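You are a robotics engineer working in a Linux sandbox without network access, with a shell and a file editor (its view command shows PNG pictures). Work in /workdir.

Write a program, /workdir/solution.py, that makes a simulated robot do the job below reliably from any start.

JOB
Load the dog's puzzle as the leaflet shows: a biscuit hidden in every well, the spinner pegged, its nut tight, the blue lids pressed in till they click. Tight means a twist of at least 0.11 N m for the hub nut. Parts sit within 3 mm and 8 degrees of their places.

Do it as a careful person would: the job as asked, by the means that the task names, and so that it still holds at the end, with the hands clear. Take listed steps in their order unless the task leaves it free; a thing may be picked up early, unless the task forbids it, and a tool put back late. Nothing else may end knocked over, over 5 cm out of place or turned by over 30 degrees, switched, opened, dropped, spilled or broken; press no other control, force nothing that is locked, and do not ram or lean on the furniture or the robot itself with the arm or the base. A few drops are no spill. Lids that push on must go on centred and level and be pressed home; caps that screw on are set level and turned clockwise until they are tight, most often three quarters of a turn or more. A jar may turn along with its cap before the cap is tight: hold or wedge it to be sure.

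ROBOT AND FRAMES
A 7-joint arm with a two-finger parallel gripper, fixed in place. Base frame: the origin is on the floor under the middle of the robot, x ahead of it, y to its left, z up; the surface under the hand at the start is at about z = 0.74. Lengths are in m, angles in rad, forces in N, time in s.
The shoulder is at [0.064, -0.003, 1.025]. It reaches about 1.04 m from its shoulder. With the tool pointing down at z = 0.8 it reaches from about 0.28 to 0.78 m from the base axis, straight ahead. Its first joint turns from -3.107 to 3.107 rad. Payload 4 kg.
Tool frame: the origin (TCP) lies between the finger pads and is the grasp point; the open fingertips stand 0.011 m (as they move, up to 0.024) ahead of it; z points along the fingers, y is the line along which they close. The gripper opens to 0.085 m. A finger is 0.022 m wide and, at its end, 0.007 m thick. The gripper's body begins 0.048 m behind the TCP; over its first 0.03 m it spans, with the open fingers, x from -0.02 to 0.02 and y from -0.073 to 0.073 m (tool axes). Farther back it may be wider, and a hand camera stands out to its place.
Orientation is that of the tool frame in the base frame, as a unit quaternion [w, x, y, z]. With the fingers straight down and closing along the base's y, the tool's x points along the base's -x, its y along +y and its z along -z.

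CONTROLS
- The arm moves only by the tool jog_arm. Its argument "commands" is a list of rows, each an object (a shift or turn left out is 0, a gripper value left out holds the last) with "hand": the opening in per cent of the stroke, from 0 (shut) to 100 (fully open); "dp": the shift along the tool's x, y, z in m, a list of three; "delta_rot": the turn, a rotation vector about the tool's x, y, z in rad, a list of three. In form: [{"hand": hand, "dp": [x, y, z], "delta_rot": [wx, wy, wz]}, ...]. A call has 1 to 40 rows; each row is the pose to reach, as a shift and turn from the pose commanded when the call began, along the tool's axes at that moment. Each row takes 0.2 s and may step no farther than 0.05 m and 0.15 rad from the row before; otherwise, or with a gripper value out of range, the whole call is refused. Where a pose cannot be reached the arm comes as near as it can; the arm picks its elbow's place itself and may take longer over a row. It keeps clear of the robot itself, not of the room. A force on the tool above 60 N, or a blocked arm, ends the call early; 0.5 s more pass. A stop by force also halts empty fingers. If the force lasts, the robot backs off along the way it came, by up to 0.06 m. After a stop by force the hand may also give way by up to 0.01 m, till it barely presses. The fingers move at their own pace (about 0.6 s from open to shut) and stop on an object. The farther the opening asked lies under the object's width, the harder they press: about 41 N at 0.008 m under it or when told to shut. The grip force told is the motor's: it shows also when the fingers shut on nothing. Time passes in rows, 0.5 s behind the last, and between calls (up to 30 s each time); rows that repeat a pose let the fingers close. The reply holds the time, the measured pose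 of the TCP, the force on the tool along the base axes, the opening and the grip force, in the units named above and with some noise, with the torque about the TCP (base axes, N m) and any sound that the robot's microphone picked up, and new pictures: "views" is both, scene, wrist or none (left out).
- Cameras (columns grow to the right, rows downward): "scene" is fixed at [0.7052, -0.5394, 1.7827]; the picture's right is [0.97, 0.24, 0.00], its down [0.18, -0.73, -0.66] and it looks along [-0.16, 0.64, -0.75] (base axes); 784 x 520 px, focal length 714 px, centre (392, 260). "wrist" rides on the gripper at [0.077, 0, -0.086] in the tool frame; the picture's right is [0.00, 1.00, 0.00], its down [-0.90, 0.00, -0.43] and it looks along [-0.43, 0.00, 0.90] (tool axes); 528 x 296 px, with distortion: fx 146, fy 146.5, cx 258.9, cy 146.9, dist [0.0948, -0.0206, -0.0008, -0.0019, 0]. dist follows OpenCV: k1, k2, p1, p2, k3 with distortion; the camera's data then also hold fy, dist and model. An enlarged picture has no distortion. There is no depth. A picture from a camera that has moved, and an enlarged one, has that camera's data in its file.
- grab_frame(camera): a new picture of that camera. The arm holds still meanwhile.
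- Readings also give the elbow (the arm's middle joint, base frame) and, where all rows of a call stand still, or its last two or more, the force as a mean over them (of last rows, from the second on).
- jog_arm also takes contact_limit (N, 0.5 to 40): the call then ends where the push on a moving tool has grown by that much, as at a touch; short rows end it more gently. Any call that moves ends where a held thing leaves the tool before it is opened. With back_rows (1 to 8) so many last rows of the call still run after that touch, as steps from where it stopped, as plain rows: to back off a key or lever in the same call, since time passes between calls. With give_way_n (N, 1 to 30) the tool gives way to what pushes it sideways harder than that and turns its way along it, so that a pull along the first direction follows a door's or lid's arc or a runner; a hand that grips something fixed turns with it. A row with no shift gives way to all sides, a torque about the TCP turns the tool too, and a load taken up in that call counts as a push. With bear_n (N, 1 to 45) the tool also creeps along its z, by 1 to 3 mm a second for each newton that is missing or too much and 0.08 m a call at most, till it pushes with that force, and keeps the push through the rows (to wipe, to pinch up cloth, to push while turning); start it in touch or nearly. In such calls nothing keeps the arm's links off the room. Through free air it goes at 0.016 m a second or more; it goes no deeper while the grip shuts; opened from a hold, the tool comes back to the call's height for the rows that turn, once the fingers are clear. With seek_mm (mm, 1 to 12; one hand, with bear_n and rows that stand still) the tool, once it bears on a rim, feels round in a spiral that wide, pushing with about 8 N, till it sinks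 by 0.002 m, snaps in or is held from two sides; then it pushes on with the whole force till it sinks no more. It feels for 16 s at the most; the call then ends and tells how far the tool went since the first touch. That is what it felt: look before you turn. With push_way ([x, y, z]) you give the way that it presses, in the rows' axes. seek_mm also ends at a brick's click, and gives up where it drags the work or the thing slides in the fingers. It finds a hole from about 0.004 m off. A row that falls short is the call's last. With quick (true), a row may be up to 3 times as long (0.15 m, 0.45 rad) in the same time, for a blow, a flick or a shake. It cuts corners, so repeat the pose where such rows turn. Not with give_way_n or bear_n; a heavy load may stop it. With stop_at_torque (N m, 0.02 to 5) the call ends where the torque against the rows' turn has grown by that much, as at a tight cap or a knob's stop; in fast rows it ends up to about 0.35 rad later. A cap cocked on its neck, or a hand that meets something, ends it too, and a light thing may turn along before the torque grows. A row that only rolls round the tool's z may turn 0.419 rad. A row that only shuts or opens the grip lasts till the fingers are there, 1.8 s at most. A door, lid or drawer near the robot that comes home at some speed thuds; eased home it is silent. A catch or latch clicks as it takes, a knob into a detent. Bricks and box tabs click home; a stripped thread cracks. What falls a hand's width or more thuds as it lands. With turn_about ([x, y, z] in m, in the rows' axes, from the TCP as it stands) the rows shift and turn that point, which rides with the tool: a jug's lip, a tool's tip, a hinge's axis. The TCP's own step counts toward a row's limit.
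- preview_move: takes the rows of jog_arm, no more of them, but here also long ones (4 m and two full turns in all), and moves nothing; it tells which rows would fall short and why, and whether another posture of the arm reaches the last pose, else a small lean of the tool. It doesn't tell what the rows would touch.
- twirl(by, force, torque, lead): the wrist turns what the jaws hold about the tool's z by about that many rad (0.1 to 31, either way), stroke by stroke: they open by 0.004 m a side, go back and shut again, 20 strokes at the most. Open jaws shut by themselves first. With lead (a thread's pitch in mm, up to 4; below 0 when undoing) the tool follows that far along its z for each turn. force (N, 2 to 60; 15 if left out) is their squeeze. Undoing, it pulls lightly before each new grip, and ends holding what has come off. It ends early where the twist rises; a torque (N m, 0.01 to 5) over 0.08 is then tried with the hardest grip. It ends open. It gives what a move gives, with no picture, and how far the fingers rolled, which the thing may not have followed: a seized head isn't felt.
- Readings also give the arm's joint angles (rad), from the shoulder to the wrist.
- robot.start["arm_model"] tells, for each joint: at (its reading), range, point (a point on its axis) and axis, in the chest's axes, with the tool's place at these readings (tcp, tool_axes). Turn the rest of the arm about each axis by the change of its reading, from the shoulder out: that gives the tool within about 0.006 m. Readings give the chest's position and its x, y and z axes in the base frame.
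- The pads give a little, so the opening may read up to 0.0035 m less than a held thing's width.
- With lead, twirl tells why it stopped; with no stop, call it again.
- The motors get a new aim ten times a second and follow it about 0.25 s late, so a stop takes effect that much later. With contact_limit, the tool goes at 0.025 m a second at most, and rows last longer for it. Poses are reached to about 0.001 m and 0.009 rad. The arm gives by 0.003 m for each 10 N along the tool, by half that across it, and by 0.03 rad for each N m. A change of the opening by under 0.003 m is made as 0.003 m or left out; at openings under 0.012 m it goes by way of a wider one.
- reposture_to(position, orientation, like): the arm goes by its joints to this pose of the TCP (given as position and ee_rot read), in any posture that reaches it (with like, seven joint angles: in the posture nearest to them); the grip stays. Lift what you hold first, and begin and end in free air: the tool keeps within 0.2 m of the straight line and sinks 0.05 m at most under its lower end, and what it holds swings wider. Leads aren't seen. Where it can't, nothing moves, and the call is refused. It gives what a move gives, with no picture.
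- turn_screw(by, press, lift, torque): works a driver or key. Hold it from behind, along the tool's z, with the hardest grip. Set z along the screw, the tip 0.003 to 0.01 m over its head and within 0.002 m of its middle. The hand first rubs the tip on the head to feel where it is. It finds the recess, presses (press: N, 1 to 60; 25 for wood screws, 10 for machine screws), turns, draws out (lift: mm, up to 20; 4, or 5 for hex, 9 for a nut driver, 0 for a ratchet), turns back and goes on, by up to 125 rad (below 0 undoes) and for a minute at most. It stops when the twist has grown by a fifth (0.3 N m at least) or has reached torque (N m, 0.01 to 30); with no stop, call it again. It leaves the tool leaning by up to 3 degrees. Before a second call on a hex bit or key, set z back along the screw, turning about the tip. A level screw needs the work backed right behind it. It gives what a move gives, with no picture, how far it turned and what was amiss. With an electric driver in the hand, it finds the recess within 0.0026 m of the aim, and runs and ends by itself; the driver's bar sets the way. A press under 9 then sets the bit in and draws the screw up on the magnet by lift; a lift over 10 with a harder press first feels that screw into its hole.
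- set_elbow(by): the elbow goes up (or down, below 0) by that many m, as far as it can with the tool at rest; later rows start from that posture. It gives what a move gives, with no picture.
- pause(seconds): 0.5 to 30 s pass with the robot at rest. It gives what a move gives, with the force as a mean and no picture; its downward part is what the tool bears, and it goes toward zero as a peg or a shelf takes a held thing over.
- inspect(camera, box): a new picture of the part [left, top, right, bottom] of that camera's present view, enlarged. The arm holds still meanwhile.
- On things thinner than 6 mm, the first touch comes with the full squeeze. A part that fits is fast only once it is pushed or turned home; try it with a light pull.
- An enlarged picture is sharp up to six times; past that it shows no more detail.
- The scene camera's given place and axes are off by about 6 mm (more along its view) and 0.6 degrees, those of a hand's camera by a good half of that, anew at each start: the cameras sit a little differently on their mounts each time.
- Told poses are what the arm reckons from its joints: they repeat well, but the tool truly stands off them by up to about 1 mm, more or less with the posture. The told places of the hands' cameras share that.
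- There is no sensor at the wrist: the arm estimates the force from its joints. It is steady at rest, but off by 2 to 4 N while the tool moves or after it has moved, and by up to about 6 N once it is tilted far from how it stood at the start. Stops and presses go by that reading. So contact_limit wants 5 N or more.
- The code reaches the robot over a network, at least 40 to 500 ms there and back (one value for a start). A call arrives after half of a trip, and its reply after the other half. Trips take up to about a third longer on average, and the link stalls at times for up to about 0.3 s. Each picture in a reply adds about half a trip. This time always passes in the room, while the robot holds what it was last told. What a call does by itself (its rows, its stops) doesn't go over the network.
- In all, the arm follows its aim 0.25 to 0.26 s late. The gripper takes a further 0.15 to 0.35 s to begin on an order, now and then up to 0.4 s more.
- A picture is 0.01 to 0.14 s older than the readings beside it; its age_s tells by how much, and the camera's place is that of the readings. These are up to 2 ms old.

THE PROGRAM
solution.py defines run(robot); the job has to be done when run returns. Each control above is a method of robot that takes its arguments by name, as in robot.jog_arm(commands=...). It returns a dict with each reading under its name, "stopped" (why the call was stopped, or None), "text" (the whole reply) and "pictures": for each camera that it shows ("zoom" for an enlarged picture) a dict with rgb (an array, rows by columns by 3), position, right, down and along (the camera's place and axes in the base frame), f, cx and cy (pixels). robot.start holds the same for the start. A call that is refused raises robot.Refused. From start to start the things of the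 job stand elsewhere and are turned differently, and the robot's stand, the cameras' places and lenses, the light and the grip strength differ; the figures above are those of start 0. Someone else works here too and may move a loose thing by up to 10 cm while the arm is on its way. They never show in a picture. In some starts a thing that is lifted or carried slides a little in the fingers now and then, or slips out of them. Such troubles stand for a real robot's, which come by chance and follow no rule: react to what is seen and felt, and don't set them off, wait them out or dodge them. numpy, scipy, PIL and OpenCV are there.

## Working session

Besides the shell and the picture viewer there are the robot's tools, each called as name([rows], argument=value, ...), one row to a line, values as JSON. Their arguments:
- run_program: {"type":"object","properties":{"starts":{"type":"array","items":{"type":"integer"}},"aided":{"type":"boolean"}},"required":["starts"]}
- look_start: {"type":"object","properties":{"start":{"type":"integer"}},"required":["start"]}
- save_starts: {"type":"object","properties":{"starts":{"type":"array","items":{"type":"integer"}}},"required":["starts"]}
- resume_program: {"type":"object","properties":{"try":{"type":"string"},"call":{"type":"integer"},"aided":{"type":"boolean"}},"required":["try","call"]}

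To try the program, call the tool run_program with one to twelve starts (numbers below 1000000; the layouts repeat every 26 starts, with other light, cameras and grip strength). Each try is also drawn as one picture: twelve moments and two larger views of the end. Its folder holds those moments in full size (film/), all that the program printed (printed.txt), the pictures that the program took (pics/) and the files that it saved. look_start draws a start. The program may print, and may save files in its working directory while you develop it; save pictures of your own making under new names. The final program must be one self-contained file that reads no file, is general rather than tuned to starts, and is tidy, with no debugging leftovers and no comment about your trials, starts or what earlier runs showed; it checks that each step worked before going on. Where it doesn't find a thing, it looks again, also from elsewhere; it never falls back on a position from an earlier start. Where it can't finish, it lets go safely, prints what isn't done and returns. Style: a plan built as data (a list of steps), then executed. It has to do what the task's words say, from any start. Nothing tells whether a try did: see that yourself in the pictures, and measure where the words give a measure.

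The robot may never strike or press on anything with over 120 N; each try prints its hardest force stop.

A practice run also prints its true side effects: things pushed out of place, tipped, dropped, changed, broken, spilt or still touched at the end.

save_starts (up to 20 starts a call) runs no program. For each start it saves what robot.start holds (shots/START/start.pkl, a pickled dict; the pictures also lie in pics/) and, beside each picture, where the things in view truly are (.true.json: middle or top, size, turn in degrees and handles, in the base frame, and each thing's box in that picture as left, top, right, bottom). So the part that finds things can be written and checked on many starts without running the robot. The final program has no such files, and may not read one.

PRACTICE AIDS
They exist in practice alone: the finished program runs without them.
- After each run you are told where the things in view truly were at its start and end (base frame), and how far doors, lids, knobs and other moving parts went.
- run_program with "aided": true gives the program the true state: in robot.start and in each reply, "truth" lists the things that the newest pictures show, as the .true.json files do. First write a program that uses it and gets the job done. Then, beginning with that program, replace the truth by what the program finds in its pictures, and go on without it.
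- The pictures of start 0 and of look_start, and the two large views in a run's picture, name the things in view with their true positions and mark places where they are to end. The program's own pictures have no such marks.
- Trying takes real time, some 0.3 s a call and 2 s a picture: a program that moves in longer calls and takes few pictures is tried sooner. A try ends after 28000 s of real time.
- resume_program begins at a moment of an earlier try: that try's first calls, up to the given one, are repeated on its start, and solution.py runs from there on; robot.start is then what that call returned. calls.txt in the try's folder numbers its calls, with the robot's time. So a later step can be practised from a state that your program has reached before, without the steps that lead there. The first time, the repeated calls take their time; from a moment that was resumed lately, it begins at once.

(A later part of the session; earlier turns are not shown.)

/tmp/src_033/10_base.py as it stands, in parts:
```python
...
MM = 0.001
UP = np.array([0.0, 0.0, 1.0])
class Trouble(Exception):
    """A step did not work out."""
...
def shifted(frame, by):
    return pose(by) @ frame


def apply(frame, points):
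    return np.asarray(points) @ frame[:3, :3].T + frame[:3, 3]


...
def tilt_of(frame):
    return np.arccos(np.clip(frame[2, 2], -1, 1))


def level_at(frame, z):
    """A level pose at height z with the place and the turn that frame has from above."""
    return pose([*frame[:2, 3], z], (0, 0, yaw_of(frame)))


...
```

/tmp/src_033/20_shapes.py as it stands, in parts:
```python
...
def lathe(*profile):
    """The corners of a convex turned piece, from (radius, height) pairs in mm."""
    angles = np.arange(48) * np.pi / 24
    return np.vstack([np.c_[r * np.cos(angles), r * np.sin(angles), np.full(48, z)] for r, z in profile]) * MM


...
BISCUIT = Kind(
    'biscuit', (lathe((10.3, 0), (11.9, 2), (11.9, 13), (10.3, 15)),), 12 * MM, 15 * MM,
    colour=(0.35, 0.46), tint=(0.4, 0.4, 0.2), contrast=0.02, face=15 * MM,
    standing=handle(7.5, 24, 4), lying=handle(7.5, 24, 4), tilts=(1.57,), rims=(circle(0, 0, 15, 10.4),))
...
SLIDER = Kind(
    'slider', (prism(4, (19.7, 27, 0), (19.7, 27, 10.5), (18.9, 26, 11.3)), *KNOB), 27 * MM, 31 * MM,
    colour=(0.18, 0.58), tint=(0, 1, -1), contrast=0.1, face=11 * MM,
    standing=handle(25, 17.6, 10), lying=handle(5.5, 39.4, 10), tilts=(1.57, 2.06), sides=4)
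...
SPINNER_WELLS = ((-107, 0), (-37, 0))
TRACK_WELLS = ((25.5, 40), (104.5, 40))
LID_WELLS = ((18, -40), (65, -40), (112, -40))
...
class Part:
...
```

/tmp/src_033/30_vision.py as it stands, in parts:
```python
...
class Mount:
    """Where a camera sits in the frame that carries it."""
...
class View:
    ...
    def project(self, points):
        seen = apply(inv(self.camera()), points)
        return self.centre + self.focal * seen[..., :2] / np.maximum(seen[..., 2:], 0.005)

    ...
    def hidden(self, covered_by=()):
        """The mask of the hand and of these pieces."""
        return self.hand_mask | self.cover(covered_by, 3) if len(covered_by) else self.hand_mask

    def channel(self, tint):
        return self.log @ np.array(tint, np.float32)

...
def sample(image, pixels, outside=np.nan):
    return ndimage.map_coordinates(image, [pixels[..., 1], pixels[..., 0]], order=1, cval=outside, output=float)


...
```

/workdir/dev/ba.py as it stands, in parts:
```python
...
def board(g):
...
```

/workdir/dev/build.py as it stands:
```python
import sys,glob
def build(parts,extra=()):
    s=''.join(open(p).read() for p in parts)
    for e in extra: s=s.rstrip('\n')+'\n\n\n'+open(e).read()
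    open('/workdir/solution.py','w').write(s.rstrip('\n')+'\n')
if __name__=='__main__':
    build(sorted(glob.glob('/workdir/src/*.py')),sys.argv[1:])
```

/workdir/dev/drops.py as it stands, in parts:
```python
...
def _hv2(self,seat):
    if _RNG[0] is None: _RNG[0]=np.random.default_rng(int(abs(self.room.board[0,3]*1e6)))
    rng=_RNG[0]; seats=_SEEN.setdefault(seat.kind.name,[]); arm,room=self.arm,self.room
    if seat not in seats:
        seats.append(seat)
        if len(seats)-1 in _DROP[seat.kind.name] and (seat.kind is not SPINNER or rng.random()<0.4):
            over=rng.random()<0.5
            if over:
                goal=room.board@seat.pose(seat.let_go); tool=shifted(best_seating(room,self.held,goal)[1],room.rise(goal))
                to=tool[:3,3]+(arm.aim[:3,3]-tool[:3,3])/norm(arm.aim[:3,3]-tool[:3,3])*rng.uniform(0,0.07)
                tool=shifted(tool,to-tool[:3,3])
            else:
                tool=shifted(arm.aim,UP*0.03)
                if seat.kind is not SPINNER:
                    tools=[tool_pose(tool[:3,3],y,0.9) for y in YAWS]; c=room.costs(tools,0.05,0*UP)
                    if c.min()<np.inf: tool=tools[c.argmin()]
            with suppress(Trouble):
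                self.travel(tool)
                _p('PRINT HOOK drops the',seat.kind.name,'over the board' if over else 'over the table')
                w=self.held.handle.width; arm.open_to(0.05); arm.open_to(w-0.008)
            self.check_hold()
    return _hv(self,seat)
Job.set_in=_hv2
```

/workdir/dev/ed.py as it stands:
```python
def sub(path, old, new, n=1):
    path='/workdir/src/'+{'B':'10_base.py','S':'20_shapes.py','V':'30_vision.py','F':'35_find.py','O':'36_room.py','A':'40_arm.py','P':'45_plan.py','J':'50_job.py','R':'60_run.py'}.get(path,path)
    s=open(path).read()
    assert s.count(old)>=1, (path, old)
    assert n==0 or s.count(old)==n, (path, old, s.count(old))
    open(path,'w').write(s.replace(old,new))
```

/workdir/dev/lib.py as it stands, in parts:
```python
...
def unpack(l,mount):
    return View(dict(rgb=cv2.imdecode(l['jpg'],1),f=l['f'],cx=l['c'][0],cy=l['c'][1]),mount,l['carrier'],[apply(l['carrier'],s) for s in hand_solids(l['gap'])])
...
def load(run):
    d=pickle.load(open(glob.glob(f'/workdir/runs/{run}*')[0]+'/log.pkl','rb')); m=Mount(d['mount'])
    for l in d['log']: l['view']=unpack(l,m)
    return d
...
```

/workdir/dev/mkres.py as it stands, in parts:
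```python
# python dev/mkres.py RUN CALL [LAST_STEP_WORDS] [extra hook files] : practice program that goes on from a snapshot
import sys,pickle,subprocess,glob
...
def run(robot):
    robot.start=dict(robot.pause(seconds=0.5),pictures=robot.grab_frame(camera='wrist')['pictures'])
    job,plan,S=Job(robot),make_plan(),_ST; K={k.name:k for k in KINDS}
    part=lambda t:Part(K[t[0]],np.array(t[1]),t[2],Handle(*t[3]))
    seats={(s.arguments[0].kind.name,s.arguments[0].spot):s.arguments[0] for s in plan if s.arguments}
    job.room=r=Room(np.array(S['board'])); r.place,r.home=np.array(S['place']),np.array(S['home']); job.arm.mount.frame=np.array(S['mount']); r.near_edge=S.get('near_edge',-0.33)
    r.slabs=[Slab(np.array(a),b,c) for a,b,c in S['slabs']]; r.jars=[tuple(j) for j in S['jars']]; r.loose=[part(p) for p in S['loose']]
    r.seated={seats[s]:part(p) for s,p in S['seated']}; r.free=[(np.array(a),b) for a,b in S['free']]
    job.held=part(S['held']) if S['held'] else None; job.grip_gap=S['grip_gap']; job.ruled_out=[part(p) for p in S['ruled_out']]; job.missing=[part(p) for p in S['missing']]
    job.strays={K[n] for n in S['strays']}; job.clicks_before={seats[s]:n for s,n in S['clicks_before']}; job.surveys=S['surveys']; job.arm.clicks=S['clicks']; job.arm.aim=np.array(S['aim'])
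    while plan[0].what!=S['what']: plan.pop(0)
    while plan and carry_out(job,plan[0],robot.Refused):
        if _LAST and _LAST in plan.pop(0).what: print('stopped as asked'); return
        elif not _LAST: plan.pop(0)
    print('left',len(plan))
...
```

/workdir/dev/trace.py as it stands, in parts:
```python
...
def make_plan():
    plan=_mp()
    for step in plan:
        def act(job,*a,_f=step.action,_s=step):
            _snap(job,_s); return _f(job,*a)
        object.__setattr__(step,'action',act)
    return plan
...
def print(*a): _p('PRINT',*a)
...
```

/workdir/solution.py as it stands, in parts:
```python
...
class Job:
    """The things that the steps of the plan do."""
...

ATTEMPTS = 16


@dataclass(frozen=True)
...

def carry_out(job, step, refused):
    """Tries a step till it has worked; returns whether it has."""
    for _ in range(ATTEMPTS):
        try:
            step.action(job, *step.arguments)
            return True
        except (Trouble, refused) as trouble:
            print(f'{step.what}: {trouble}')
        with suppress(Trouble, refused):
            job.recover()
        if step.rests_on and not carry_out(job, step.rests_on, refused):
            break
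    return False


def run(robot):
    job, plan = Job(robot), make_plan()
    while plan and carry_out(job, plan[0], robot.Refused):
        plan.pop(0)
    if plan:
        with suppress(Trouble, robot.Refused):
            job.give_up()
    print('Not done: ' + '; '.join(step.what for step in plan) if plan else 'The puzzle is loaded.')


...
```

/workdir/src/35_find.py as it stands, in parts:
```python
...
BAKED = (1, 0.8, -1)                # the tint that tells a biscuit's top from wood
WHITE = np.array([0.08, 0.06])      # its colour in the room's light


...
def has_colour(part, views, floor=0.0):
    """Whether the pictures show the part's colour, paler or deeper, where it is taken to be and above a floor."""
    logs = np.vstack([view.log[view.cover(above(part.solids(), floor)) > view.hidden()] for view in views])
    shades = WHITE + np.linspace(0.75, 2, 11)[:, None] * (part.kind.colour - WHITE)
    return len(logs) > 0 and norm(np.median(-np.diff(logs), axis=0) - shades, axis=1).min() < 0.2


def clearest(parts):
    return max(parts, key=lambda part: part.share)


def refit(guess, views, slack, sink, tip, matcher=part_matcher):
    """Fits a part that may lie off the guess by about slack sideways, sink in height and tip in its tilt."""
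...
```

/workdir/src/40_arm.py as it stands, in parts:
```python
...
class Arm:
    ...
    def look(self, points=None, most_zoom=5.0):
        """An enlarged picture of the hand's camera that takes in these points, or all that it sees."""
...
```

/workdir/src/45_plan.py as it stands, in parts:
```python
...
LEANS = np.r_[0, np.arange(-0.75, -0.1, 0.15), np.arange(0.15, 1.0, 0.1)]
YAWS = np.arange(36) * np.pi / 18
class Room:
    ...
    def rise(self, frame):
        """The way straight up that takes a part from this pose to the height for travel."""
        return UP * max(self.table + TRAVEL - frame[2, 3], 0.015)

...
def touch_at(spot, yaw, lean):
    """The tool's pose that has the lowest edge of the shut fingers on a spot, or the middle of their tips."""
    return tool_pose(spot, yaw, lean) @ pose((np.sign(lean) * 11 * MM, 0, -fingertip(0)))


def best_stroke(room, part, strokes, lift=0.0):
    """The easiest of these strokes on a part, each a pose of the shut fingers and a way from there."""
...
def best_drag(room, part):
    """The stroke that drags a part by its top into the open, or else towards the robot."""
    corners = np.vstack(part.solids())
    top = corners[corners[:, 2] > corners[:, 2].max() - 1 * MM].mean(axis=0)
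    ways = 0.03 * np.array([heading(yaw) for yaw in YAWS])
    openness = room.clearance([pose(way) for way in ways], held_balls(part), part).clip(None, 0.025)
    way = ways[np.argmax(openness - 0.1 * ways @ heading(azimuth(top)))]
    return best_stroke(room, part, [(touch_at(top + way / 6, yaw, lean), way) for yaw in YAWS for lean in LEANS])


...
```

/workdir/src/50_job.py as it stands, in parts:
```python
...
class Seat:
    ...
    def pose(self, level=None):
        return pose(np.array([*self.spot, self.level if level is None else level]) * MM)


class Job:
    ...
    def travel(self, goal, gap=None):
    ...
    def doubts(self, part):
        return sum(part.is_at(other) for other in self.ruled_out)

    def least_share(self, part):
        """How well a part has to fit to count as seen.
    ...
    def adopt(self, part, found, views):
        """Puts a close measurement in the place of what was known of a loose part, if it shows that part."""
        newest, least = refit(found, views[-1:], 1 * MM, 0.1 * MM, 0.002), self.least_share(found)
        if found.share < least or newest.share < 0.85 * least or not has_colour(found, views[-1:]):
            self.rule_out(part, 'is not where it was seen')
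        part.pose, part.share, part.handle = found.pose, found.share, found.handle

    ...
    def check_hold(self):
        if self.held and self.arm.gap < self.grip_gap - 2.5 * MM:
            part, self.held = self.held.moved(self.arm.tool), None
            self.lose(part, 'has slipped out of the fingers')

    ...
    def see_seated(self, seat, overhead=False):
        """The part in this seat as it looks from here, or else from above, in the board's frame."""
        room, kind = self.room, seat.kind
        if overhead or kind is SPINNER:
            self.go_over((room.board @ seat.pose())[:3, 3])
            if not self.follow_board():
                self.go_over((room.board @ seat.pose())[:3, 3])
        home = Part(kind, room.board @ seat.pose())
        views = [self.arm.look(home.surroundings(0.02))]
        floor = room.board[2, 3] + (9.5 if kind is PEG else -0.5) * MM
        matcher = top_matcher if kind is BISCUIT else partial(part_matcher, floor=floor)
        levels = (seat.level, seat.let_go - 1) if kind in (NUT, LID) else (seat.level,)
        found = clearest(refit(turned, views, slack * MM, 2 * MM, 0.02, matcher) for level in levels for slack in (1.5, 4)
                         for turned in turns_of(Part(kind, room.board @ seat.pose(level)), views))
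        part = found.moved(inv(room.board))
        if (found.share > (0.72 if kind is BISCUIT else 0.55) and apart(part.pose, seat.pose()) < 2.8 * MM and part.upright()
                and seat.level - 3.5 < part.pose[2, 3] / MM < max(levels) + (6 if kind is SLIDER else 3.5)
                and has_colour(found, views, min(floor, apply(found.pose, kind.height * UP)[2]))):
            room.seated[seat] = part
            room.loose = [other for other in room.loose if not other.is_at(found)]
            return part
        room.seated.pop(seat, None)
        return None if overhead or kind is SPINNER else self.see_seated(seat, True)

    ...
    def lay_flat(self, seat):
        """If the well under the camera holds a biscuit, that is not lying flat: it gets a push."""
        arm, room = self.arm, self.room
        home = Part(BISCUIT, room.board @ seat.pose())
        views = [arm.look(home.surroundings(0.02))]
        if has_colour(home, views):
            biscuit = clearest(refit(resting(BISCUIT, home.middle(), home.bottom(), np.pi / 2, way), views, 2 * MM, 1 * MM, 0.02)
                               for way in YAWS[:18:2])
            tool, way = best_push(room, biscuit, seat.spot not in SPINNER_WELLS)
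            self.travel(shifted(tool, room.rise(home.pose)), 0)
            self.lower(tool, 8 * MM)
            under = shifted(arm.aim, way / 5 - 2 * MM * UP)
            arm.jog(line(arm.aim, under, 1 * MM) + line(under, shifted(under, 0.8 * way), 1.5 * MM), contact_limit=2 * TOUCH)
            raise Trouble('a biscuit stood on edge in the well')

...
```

```bash
cd /workdir; n=$(grep -n 'HOOK drops the nut' runs/034_start64/trace.txt | cut -d: -f1); sed -n "$((n)),$((n+260))p" runs/034_start64/trace.txt | grep -E 'adopt|bear_n|PRINT|held \[|rejected|<nut|survey|search_near <' | cut -c1-190 | head -70; grep -E 'slabs|board \[' runs/034_start64/trace.txt | head -3
```

```text
  PRINT HOOK drops the nut over the board
  lose <nut [503.9 516.8 825.8] [-0.   0.1 34.8] 0.84> has slipped out of the fingers
PRINT screw the nut on tight: the nut has slipped out of the fingers
    search_near <nut [503.9 516.8 825.8] [-0.   0.1 34.8] 0.84> t=579 call=311
          <nut [544.8 492.5 776.3] [ 20.7 -11.7  41.6] 0.67> true-est [-0.4 -3.2  4.9] tilt 146
  choose -> <nut [544.8 492.5 776.3] [ 20.7 -11.7  41.6] 0.67>
  pick <nut [544.8 492.5 776.3] [ 20.7 -11.7  41.6] 0.67> [501.1 532.3 808.1] [  0.   -0.  -45.1] t=605 call=328
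    adopt <nut [542.5 485.6 777.8] [-6.3  8.3 46.4] 0.68> true-est [ 0.8 -0.9  2.8] tilt 146
    drag_free <nut [542.5 485.6 777.8] [-6.3  8.3 46.4] 0.68> t=633 call=334
      ! 339 jog_arm {'bear_n': 6} F [0.5, 1.5, 1.5] gap 0.0   
      lose <nut [542.5 485.6 777.8] [-6.3  8.3 46.4] 0.68> was dragged away from where it could not be gripped
PRINT screw the nut on tight: the nut was dragged away from where it could not be gripped
    search_near <nut [542.5 485.6 777.8] [-6.3  8.3 46.4] 0.68> t=653 call=344
    survey [1] t=678 call=360
PRINT screw the nut on tight: no nut is to be seen
    survey [1] t=766 call=392
          <nut [538.1 462.9 788.4] [-54.7  75.4  56.4] 0.70> true-est [-0.7  0.   0.3] tilt 90
  choose -> <nut [538.1 462.9 788.4] [-54.7  75.4  56.4] 0.70>
  pick <nut [538.1 462.9 788.4] [-54.7  75.4  56.4] 0.70> [501.4 532.1 808.1] [  0.   -0.  -45.1] t=798 call=420
    adopt <nut [537.8 462.3 789.3] [-55.9  76.5  54.2] 0.79> true-est [-0.6  0.7 -0.3] tilt 90
    adopt <nut [537.5 462.5 788.9] [-60.8  70.3  47.4] 0.79> true-est [-0.2  0.5  0. ] tilt 90
  held [-7.7 -2.3 11.3] [  -9.  -144.    18.4] gap 0.0308 lean 0.95
    search_near <nut [505.9 246.4 754.5] [-86.5  48.   75.1] 0.74> t=861 call=443
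          <nut [504.8 246.8 754.5] [-83.1  59.4  82.4] 0.72> true-est [-0.1 -0.9 -0.5] tilt 90
  choose -> <nut [504.8 246.8 754.5] [-83.1  59.4  82.4] 0.72>
  pick <nut [504.8 246.8 754.5] [-83.1  59.4  82.4] 0.72> [501.5 532.  808.1] [  0.   -0.  -45.1] t=888 call=460
    rejected <nut [505.5 245.8 753.4] [-85.1  59.9  83.5] 0.50> colour True true-est [-0.6  0.2  0.8] tilt 90
PRINT screw the nut on tight: the nut is not where it was seen
    search_near <nut [504.8 246.8 754.5] [-83.1  59.4  82.4] 0.72> t=931 call=473
          <nut [505.8 247.1 753.8] [-83.8  58.8  83. ] 0.78> true-est [-1.  -1.1  0.2] tilt 90
  choose -> <nut [505.8 247.1 753.8] [-83.8  58.8  83. ] 0.78>
  pick <nut [505.8 247.1 753.8] [-83.8  58.8  83. ] 0.78> [501.2 532.2 808.1] [  0.   -0.  -45.1] t=957 call=490
    rejected <nut [505.6 245.7 753.4] [-85.4  60.2  83.4] 0.45> colour True true-est [-0.7  0.4  0.9] tilt 90
PRINT screw the nut on tight: the nut is not where it was seen
    survey [1] t=997 call=503
          <nut [505.6 246.7 753.4] [-82.5  59.3  81.9] 0.87> true-est [-1.  -0.8  0.6] tilt 90
  choose -> <nut [505.6 246.7 753.4] [-82.5  59.3  81.9] 0.87>
  pick <nut [505.6 246.7 753.4] [-82.5  59.3  81.9] 0.87> [501.1 532.  808.1] [  0.   -0.  -45.1] t=1030 call=532
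    rejected <nut [505.5 245.8 753.9] [-86.3  60.9  82.7] 0.45> colour True true-est [-0.5  0.2  0.5] tilt 90
PRINT screw the nut on tight: the nut is not where it was seen
    survey [1] t=1069 call=545
PRINT screw the nut on tight: no nut is to be seen
    survey [1] t=1137 call=578
          <nut [505.6 246.6 753.8] [-82.3  59.8  82.7] 0.80> true-est [-1.  -0.6  0.1] tilt 90
  choose -> <nut [505.6 246.6 753.8] [-82.3  59.8  82.7] 0.80>
  pick <nut [505.6 246.6 753.8] [-82.3  59.8  82.7] 0.80> [501.5 532.  808.1] [  0.   -0.  -45.1] t=1169 call=606
    adopt <nut [505.4 246.  753.6] [-84.7  59.7  83.7] 0.51> true-est [-0.5 -0.   0.6] tilt 90
    adopt <nut [505.1 246.  753.9] [-87.7  54.5  75.5] 0.58> true-est [-0.4 -0.1  0.6] tilt 90
  held [ 4.6  0.1 28.4] [ -57.3    1.2 -162.4] gap 0.0289 lean 0.95
  choose -> <nut [503.  254.4 740.4] [0. 0. 0.] 1.00>
  pick <nut [503.  254.4 740.4] [0. 0. 0.] 1.00> [501.6 532.1 808.1] [  0.   -0.  -45.1] t=1254 call=633
    adopt <nut [503.8 254.2 740.8] [-0.  -0.  15.8] 0.97> true-est [-0.8 -0.2 -1.3] tilt 0
    adopt <nut [503.8 254.4 740.5] [-0.  -0.  15.6] 0.93> true-est [-0.7 -0.4 -1. ] tilt 0
  held [-0.1  0.2 29.1] [-0.1 -0.2 15.5] gap 0.0289 lean 0.0
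    ! 672 jog_arm {'bear_n': 8} F [-3.0, -4.6, 8.5] gap 0.0289   
    ! 673 jog_arm {'bear_n': 8} F [-3.1, -3.6, 8.4] gap 0.0289   
  see_seated -> <nut [-72.6  -0.9  25.6] [-0.1  0.3 22. ] 0.82> true-est [-0.3 -0.  -0.4] tilt 0
PRINT put a biscuit into track well 1: a biscuit stood on edge in the well
PRINT put a biscuit into track well 1: a biscuit stood on edge in the well
PRINT put a biscuit into track well 1: a biscuit stood on edge in the well
PRINT put a biscuit into track well 1: a biscuit stood on edge in the well
PRINT put a biscuit into track well 1: a biscuit stood on edge in the well
  board [552.5 481.  774.1] [  0.    0.  -45.2] mount [ 1.4 -3.7  5.3] [-0.3  0.3 -0.2]
  board [552.4 481.1 774.3] [  0.    0.  -45.1] mount [ 1.3 -3.6  5.2] [-0.3  0.3 -0.4]
    slabs [('[628.5 644.2 740.6] [  -0.   -0. -136.]', 0.23, 63), ('[298.9 774.9 740.6] [  0.   0. -45.]', 0.51, 90)] jars [[0.954 0.151 0.036 0.858]
```

```bash
cd /workdir; cp -r src /tmp/src_034; python - <<'EOF'
exec(open('dev/ed.py').read())
sub('F','''WHITE = np.array([0.08, 0.06])      # its colour in the room's light
''','''WHITE = np.array([0.08, 0.06])      # the colour of white in the room's light
# For the parts whose colour is near the board's: a tint that is higher on them, and the radius in mm at which to look.
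WOODLIKE = {BISCUIT: ((1, 0, -1), 5), SLIDER: ((-1, 2, -1), 17.5)}
''')
sub('F','''def clearest(parts):''','''def unlike_wood(part, view, board):
    """Whether an upright part in the board shows a deeper colour than the wood round it, as an empty seat does not."""
    if part.kind not in WOODLIKE:
        return True
    tint, radius = WOODLIKE[part.kind]
    image = np.where(view.hidden(), np.nan, view.channel(tint))
    rings = (apply(part.pose, lathe((radius, part.kind.face / MM))), apply(level_at(part.pose, board[2, 3]), lathe((29, 0))))
    face, wood = (np.nanmedian(sample(image, view.project(ring))) for ring in rings)
    return face > wood + 0.09


def clearest(parts):''')
sub('J','''                and has_colour(found, views, min(floor, apply(found.pose, kind.height * UP)[2]))):''',
'''                and has_colour(found, views, min(floor, apply(found.pose, kind.height * UP)[2]))
                and unlike_wood(found, views[0], room.board)):''')
sub('J','''        if has_colour(home, views):
            biscuit''','''        if unlike_wood(home, views[0], room.board):
            biscuit''')
sub('J','''self.travel(shifted(tool, room.rise(home.pose)), 0)''','''self.travel(shifted(tool, room.rise(biscuit.pose)), 0)''')
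sub('J','''        newest, least = refit(found, views[-1:], 1 * MM, 0.1 * MM, 0.002), self.least_share(found)
''','''        newest, least = refit(found, views[-1:], 1 * MM, 0.1 * MM, 0.002), self.least_share(found)
        if self.doubts(part) and part.share > 0.7:      # it has been seen well there a second time
            least *= 0.8
''')
sub('P','''    return best_stroke(room, part, [(touch_at(top + way / 6, yaw, lean), way) for yaw in YAWS for lean in LEANS])''',
'''    rolls = tilt_of(part.pose) > 1.3 and abs(part.pose[:3, 2] @ way) < 0.02     # then it lags behind the fingers
    spot = top + way / (-6 if rolls else 6)
    return best_stroke(room, part, [(touch_at(spot, yaw, lean), way) for yaw in YAWS for lean in LEANS])''')
EOF
python - <<'EOF'
s=open('/workdir/dev/drops.py').read()
s=s.replace("""            self.check_hold()
    return""","""            self.check_hold()
            if self.held is None: raise Trouble('HOOK: it fell by itself')
    return""")
open('/workdir/dev/drops.py','w').write(s)
EOF
cd dev; cat > t_well6.py <<'EOF'
exec(open('/workdir/dev/lib.py').read())
import re,collections
res=collections.Counter()
def m_(tag,v,b,w,kind,lev,name):
    r=unlike_wood(Part(kind,b@pose(np.array([*w,lev])*MM)),v,b); res[tag,bool(r)]+=1
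cases=pickle.load(open('/workdir/tmp/wells.pkl','rb'))
for n,c in enumerate(cases):
    v=unpack(c['l'],Mount(c['mount'])); b=c['l']['board']
    m_('edge' if c['near'] and n!=33 else 'empty',v,b,c['w'],BISCUIT,c['lev'],n)
    if c['w'] in TRACK_WELLS: m_('no slider',v,b,c['w'],SLIDER,-8,n)
for r in sorted(glob.glob('/workdir/runs/03[34]_*')):
    if not os.path.exists(r+'/log.pkl'): continue
    d=pickle.load(open(r+'/log.pkl','rb')); m=Mount(d['mount']); name=os.path.basename(r)
    for i,k,x,y in re.findall(r'#(\d+) see_seated\n *see_seated -> <(biscuit|slider) \[ *(\S+) +(\S+)',open(r+'/trace.txt').read()):
        l=d['log'][int(i)]; v=unpack(l,m); b=l['board']
        w=min(SPINNER_WELLS+TRACK_WELLS+LID_WELLS,key=lambda w:norm(np.array(w)-(float(x),float(y))))
        if k=='biscuit': m_('flat',v,b,w,BISCUIT,-16 if w in SPINNER_WELLS else -24,name)
        if w in TRACK_WELLS: m_('slider' if k=='slider' and '52' not in name else 'no slider',v,b,w,SLIDER,-8,name)
print(res)
EOF
python t_well6.py
```

```text
Counter({('flat', True): 112, ('slider', True): 50, ('no slider', False): 44, ('empty', False): 34, ('edge', True): 10})
```

```bash
cd /workdir; python - <<'EOF'
exec(open('dev/ed.py').read())
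sub('R','''ATTEMPTS = 16
''','''ATTEMPTS = 16
MISHAPS = (Trouble, ValueError, IndexError, cv2.error)      # the others come of a fit to a picture that shows nothing of use
''')
sub('R','''def carry_out(job, step, refused):''','''def carry_out(job, step, mishaps):''')
sub('R','''        except (Trouble, refused) as trouble:
            print(f'{step.what}: {trouble}')
        with suppress(Trouble, refused):''','''        except mishaps as mishap:
            print(f'{step.what}: {mishap}')
        with suppress(*mishaps):''')
sub('R','''carry_out(job, step.rests_on, refused)''','''carry_out(job, step.rests_on, mishaps)''')
sub('R','''    job, plan = Job(robot), make_plan()
    while plan and carry_out(job, plan[0], robot.Refused):''','''    job, plan, mishaps = Job(robot), make_plan(), (*MISHAPS, robot.Refused)
    while plan and carry_out(job, plan[0], mishaps):''')
sub('R','''        with suppress(Trouble, robot.Refused):''','''        with suppress(*mishaps):''')
s=open('dev/mkres.py').read().replace('carry_out(job,plan[0],robot.Refused)','carry_out(job,plan[0],(*MISHAPS,robot.Refused))'); open('dev/mkres.py','w').write(s)
EOF
grep -n carry_out dev/*.py | cut -c1-150; python dev/build.py dev/trace.py dev/drops.py; python -c "import ast;ast.parse(open('/workdir/solution.py').read())"
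```

```text
dev/e_drag.py:8:    print('done',carry_out(job,step,robot.Refused))
dev/e_flat.py:7:    print('done',carry_out(job,step,robot.Refused))
dev/mkres.py:19:    while plan and carry_out(job,plan[0],(*MISHAPS,robot.Refused)):
dev/trace.py:105:_co=carry_out
```

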